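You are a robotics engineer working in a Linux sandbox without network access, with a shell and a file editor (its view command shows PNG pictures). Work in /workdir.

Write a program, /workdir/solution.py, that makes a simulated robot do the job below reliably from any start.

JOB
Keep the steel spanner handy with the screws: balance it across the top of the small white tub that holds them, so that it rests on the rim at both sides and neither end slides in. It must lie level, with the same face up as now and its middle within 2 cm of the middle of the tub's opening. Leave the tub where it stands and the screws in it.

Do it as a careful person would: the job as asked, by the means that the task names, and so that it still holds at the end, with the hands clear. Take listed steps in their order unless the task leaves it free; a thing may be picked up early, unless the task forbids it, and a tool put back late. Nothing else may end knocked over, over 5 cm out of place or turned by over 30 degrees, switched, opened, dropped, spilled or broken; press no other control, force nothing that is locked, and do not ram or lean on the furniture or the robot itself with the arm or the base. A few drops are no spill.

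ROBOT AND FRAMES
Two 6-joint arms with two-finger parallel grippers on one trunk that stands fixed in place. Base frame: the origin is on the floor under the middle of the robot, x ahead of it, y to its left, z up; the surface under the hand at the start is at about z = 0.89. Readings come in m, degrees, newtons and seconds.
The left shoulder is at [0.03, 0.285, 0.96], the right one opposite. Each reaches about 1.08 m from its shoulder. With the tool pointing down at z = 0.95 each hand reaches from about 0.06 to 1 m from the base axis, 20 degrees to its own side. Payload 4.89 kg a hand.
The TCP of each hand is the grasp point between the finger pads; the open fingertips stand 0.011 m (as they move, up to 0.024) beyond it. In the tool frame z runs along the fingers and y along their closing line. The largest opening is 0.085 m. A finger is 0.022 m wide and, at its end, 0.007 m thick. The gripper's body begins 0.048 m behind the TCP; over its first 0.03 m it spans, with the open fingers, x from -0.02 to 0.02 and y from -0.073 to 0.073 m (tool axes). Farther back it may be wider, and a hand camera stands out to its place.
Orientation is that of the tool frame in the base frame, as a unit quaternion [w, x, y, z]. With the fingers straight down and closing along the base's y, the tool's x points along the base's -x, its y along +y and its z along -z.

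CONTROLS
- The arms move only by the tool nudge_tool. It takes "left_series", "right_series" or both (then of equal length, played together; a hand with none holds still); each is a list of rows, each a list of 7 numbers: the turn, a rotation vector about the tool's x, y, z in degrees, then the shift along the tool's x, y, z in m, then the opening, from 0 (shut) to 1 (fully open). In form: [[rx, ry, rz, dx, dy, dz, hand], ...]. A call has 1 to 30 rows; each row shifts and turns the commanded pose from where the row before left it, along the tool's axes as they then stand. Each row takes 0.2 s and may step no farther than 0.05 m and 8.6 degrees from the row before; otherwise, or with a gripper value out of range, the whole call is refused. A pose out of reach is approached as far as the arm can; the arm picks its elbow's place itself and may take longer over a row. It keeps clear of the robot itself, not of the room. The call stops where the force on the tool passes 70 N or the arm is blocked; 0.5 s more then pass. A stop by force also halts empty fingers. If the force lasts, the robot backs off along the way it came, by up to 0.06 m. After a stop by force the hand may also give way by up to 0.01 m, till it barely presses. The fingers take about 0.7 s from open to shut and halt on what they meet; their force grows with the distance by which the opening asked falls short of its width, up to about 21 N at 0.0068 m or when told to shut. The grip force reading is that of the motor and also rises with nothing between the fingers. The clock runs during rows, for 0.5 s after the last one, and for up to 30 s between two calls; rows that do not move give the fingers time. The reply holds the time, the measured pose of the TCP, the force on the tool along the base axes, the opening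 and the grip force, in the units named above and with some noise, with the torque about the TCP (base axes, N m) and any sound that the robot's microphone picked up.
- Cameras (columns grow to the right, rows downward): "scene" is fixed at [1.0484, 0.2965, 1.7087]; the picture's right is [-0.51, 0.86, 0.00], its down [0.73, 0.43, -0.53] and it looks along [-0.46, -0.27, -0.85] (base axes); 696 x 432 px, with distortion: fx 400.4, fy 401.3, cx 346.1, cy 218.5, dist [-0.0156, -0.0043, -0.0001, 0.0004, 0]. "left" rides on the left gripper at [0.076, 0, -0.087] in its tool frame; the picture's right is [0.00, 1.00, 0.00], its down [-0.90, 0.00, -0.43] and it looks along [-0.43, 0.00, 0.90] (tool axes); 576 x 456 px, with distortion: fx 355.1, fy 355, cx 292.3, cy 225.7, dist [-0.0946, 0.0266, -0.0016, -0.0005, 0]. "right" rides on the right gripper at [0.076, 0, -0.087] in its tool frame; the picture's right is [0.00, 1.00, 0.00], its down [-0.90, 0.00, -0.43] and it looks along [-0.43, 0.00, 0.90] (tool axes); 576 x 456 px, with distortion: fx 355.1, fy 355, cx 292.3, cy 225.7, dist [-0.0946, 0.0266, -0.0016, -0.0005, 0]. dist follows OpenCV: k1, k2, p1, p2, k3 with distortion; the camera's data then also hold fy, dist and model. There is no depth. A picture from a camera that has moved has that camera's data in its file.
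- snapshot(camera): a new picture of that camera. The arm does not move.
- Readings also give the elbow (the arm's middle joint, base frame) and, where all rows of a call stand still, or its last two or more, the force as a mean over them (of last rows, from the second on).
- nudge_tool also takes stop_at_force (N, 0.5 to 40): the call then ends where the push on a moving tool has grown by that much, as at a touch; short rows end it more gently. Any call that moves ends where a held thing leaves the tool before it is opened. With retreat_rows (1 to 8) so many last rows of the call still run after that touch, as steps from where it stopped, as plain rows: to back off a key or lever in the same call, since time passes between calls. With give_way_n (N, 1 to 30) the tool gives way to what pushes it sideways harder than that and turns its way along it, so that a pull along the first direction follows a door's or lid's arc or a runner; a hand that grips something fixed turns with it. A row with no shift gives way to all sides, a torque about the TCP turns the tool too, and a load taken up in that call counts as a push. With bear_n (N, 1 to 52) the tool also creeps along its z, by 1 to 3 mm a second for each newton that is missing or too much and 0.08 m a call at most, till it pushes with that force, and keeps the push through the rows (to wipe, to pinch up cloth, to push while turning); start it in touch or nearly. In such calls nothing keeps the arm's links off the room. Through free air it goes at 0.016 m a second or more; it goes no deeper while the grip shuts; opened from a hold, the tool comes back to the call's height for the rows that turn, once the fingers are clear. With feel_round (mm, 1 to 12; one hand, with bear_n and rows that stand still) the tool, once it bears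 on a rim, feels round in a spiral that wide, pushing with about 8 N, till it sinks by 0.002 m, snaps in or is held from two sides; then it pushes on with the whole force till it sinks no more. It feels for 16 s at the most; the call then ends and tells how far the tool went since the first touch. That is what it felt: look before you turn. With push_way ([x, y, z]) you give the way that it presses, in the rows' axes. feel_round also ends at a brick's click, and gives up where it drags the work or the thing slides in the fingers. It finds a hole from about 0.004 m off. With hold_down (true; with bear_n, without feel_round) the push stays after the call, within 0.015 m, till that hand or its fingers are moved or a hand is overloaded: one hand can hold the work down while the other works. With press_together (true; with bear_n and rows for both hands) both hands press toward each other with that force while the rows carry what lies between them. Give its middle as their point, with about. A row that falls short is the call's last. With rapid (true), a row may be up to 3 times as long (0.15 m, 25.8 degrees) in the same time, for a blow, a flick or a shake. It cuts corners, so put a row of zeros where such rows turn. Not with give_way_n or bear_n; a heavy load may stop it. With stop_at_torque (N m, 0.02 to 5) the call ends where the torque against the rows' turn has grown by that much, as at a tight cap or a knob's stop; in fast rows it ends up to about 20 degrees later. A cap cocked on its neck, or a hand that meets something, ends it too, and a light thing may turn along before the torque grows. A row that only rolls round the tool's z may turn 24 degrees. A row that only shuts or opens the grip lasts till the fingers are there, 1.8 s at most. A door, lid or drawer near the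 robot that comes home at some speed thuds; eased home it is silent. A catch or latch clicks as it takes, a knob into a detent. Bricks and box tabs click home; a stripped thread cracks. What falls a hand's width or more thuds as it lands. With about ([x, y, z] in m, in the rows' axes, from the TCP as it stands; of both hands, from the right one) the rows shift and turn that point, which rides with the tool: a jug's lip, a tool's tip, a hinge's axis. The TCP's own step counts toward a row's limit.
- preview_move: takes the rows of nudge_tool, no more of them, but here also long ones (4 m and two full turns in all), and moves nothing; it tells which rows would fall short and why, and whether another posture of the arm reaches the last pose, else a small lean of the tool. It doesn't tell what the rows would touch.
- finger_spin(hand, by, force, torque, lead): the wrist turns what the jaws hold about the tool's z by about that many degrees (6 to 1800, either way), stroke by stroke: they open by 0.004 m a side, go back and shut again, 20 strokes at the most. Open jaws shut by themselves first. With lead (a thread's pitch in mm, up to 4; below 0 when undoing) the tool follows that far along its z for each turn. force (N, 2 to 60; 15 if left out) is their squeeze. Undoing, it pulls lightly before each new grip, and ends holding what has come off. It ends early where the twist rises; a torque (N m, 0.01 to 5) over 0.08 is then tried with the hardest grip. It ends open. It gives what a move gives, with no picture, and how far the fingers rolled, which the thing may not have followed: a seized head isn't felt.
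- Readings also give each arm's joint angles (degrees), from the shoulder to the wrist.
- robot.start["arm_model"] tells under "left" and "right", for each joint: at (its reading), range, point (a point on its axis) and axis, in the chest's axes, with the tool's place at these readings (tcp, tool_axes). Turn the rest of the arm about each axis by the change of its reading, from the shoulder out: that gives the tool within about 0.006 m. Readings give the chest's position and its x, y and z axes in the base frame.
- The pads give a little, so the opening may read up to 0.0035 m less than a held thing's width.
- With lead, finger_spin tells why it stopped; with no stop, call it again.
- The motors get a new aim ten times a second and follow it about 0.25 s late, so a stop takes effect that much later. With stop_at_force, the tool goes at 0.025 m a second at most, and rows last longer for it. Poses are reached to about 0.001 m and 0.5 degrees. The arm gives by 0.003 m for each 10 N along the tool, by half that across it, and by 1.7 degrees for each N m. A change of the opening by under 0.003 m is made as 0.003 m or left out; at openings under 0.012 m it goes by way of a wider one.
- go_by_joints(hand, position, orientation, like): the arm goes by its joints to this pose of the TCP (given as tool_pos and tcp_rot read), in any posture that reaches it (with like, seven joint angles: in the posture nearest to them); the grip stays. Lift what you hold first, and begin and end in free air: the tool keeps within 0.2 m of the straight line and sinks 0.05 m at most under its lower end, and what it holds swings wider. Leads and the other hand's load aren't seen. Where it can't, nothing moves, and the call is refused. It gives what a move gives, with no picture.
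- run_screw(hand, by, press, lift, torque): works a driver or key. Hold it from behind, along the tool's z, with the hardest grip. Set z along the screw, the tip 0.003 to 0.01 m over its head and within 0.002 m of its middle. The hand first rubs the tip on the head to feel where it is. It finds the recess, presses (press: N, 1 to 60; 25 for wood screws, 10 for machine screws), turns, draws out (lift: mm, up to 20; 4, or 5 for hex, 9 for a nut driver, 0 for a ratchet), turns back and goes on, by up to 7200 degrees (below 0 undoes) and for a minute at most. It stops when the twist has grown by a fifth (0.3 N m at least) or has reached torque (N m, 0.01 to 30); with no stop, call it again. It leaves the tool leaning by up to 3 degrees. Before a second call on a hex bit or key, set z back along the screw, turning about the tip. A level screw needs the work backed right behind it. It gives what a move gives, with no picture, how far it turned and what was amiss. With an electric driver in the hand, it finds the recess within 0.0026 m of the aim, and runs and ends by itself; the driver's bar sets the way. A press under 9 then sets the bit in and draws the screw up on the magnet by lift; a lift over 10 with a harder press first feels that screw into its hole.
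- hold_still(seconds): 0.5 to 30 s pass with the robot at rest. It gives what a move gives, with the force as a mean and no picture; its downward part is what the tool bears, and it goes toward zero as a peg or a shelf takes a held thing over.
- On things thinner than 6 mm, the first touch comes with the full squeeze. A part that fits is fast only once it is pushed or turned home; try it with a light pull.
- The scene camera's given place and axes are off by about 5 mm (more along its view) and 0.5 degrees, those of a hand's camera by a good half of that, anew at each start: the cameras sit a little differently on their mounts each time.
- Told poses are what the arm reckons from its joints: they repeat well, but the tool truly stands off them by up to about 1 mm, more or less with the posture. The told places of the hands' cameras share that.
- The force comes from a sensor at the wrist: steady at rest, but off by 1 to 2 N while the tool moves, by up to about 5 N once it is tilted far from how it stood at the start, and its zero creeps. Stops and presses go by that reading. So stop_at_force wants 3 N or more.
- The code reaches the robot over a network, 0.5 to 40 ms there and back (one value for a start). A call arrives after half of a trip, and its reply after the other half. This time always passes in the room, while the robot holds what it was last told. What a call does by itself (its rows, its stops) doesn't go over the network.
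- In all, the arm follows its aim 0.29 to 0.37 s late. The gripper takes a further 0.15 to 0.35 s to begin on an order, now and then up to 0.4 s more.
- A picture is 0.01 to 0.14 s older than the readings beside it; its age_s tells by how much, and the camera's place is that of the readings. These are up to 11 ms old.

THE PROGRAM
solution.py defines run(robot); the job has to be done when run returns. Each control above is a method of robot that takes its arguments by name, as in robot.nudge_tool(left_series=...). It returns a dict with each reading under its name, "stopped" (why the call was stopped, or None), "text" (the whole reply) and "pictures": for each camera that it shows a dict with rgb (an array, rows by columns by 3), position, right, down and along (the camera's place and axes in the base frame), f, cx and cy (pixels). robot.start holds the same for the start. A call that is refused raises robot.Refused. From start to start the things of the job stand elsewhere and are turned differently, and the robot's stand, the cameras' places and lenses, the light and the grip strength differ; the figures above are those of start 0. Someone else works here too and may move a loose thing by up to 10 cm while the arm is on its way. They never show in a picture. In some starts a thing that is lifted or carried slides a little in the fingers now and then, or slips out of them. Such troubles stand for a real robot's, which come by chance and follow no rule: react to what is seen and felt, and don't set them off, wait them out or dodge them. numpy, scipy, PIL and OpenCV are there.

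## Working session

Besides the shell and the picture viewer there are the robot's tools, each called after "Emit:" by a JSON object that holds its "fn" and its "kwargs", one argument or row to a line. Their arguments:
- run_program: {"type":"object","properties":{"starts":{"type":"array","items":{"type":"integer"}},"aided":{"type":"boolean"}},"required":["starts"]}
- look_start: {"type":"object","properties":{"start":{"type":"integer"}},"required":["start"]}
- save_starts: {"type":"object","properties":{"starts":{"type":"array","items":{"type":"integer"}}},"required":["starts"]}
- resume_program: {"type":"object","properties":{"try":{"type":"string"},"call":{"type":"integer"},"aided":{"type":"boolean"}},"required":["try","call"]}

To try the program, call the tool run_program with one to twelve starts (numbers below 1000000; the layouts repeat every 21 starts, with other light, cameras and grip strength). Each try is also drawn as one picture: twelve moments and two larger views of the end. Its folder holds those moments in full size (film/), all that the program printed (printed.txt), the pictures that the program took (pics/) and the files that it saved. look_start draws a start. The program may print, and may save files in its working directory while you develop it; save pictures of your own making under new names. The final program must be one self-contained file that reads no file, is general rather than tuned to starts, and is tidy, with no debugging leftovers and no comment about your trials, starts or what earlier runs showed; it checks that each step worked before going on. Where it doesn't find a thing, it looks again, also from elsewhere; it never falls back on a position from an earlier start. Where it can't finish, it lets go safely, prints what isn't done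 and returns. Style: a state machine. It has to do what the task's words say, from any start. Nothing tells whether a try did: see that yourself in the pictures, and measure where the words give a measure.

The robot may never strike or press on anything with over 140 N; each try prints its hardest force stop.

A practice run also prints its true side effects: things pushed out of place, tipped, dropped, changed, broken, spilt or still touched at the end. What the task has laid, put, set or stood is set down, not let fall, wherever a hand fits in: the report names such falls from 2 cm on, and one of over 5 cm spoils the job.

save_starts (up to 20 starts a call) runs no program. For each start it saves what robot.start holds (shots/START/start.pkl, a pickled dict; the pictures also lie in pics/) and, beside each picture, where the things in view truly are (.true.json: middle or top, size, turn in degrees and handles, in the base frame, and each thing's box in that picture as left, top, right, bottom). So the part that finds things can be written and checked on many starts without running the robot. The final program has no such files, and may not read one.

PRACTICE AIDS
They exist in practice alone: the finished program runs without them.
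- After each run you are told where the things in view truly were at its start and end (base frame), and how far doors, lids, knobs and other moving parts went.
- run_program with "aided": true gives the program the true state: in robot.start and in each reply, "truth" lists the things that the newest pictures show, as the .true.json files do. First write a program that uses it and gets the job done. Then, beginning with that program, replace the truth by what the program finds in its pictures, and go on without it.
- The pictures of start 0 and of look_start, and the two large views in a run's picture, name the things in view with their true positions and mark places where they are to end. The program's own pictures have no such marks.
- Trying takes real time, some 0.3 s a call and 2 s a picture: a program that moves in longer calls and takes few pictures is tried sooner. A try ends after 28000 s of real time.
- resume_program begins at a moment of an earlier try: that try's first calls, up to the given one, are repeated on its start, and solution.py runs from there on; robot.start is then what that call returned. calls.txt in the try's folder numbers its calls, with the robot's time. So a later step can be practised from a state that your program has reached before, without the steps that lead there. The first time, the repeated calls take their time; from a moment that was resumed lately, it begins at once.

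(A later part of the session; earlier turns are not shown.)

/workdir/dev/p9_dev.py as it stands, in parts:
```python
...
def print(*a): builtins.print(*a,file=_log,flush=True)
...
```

View /workdir/dev/out/final_sheet_019.png

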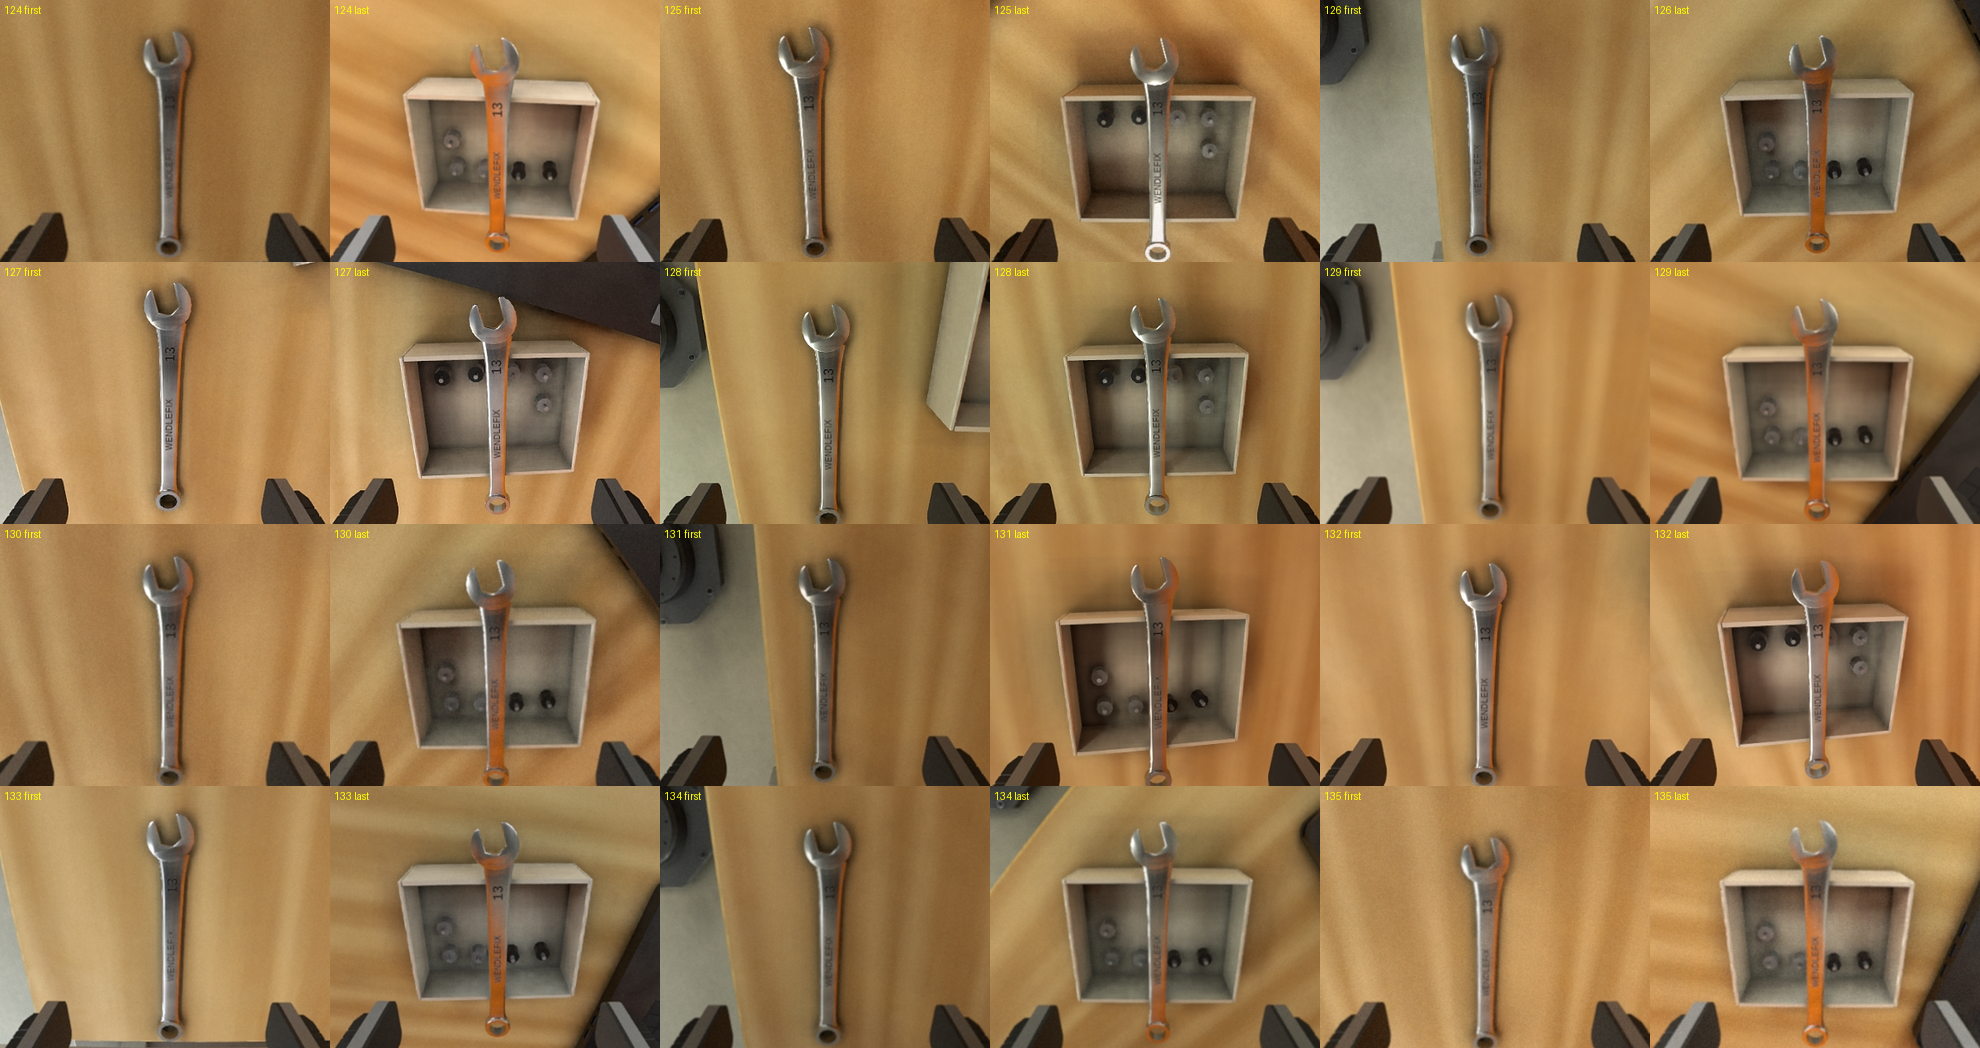

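View /workdir/runs/019_start130/film.png

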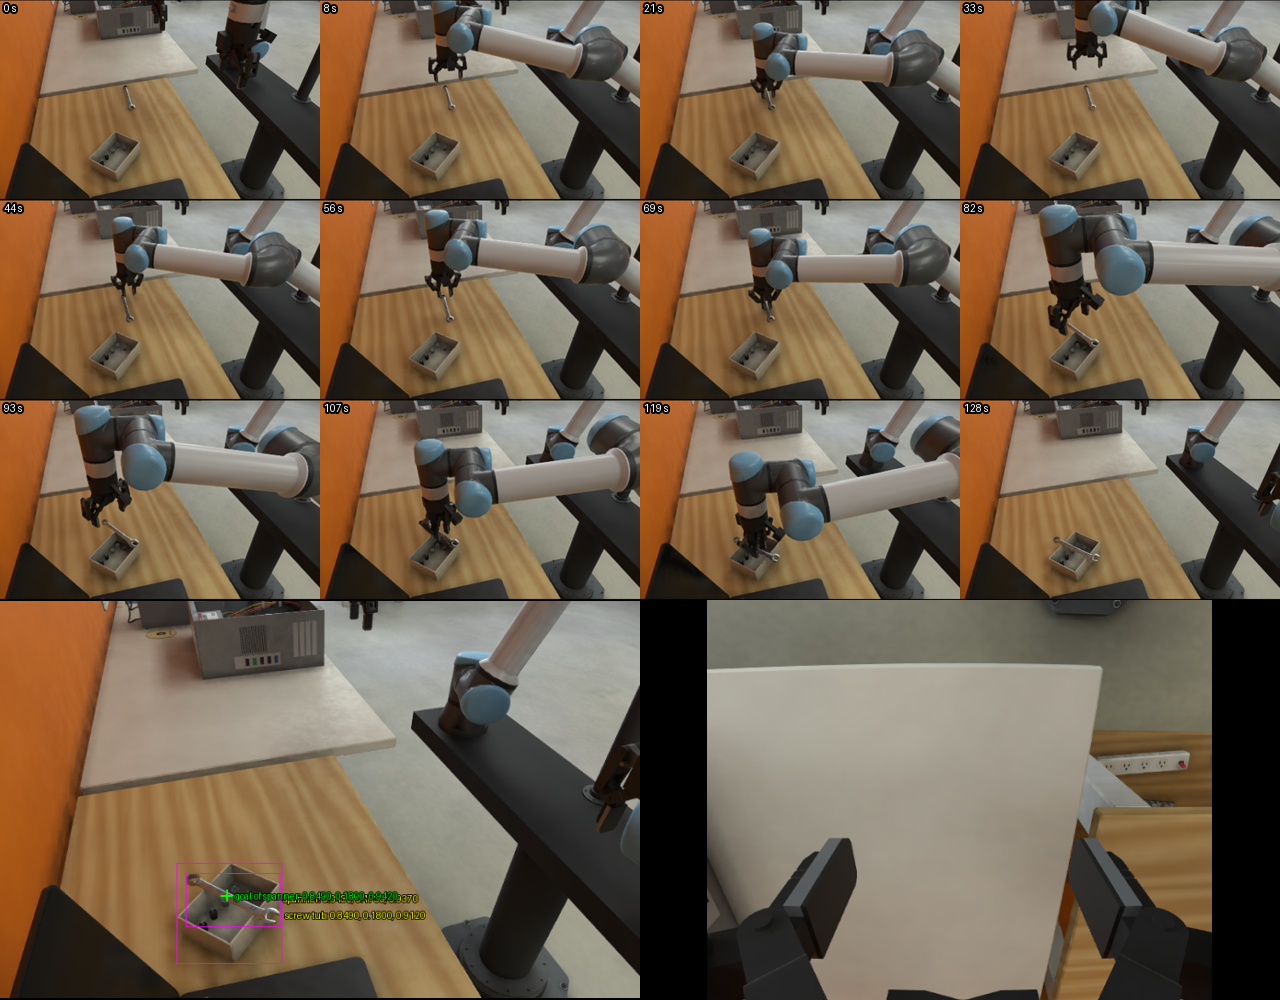

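```bash
cd /workdir; python3 - <<'EOF'
import glob, os
from PIL import Image, ImageDraw
W, H, C = 180, 142, 11
tiles = []
for n in (124, 125, 127, 130, 131, 132):
    pics = sorted(p for p in glob.glob(f"runs/019_start{n}/pics/*.png") if "/000_" not in p)
    for p in pics:
        im = Image.open(p).convert("RGB").resize((W, H), Image.LANCZOS)
        ImageDraw.Draw(im).text((3, 3), f"{n} {os.path.basename(p)[:-4]}", fill=(255, 255, 0))
        tiles.append(im)
    tiles += [None] * (-len(tiles) % C)
sheet = Image.new("RGB", (W * C, H * (len(tiles) // C)))
for i, t in enumerate(tiles):
    if t: sheet.paste(t, (i % C * W, i // C * H))
sheet.save("dev/out/extra_c.png")
EOF
grep -n -i -E "open\(|truth|pickle|debug|start [0-9]|TODO" solution.py; python3 -m pyflakes solution.py 2>/dev/null; python3 -c "import ast;ast.parse(open('solution.py').read());print('ok')"
```

```text
ok
```

View /workdir/dev/out/extra_c.png

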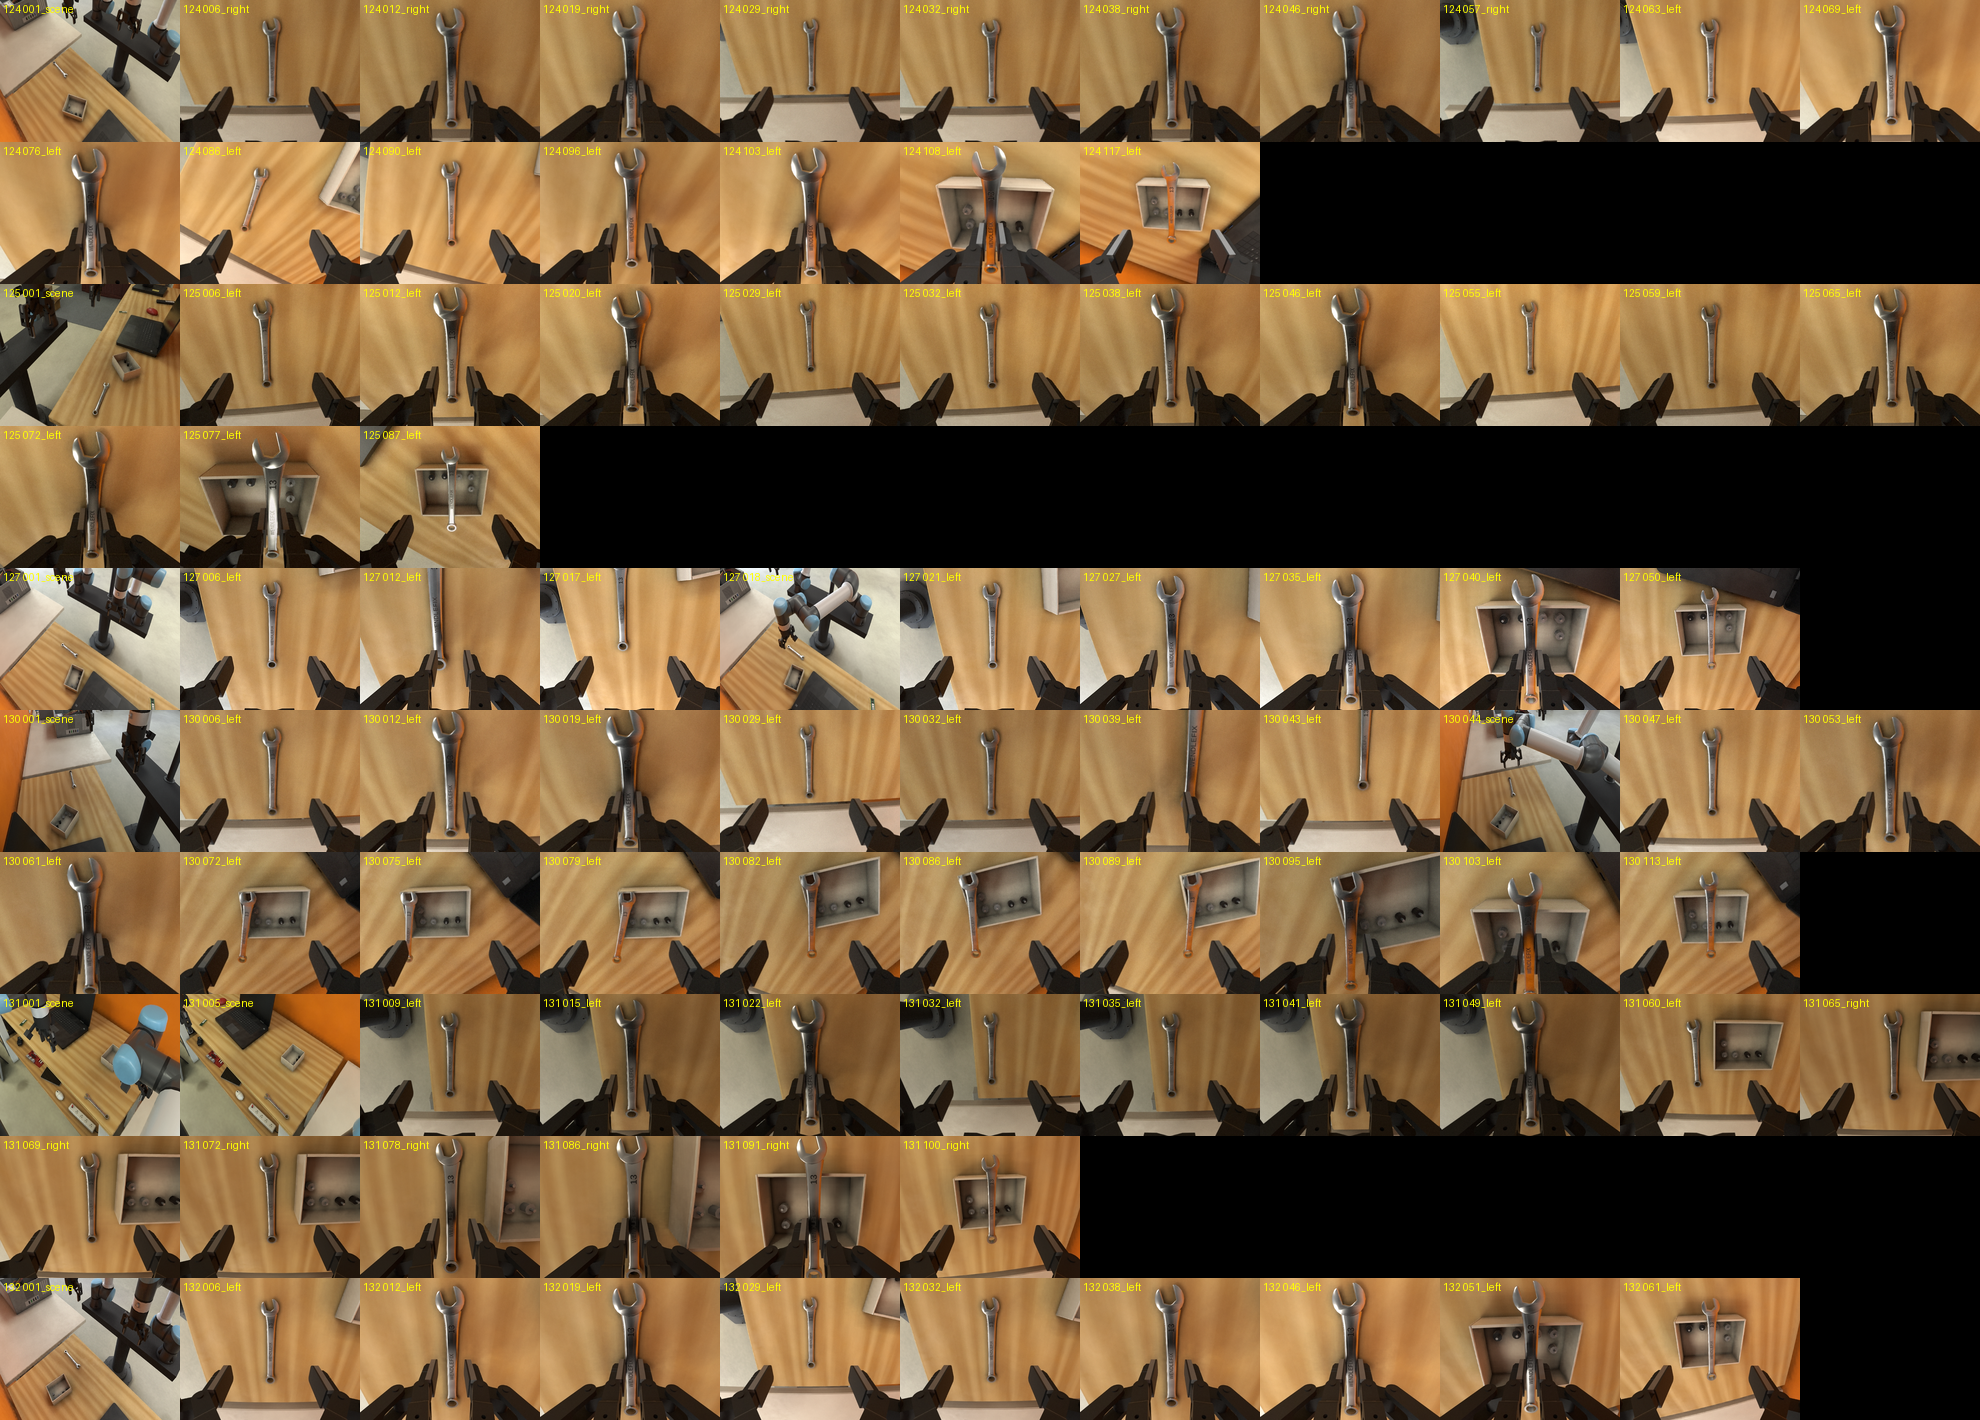

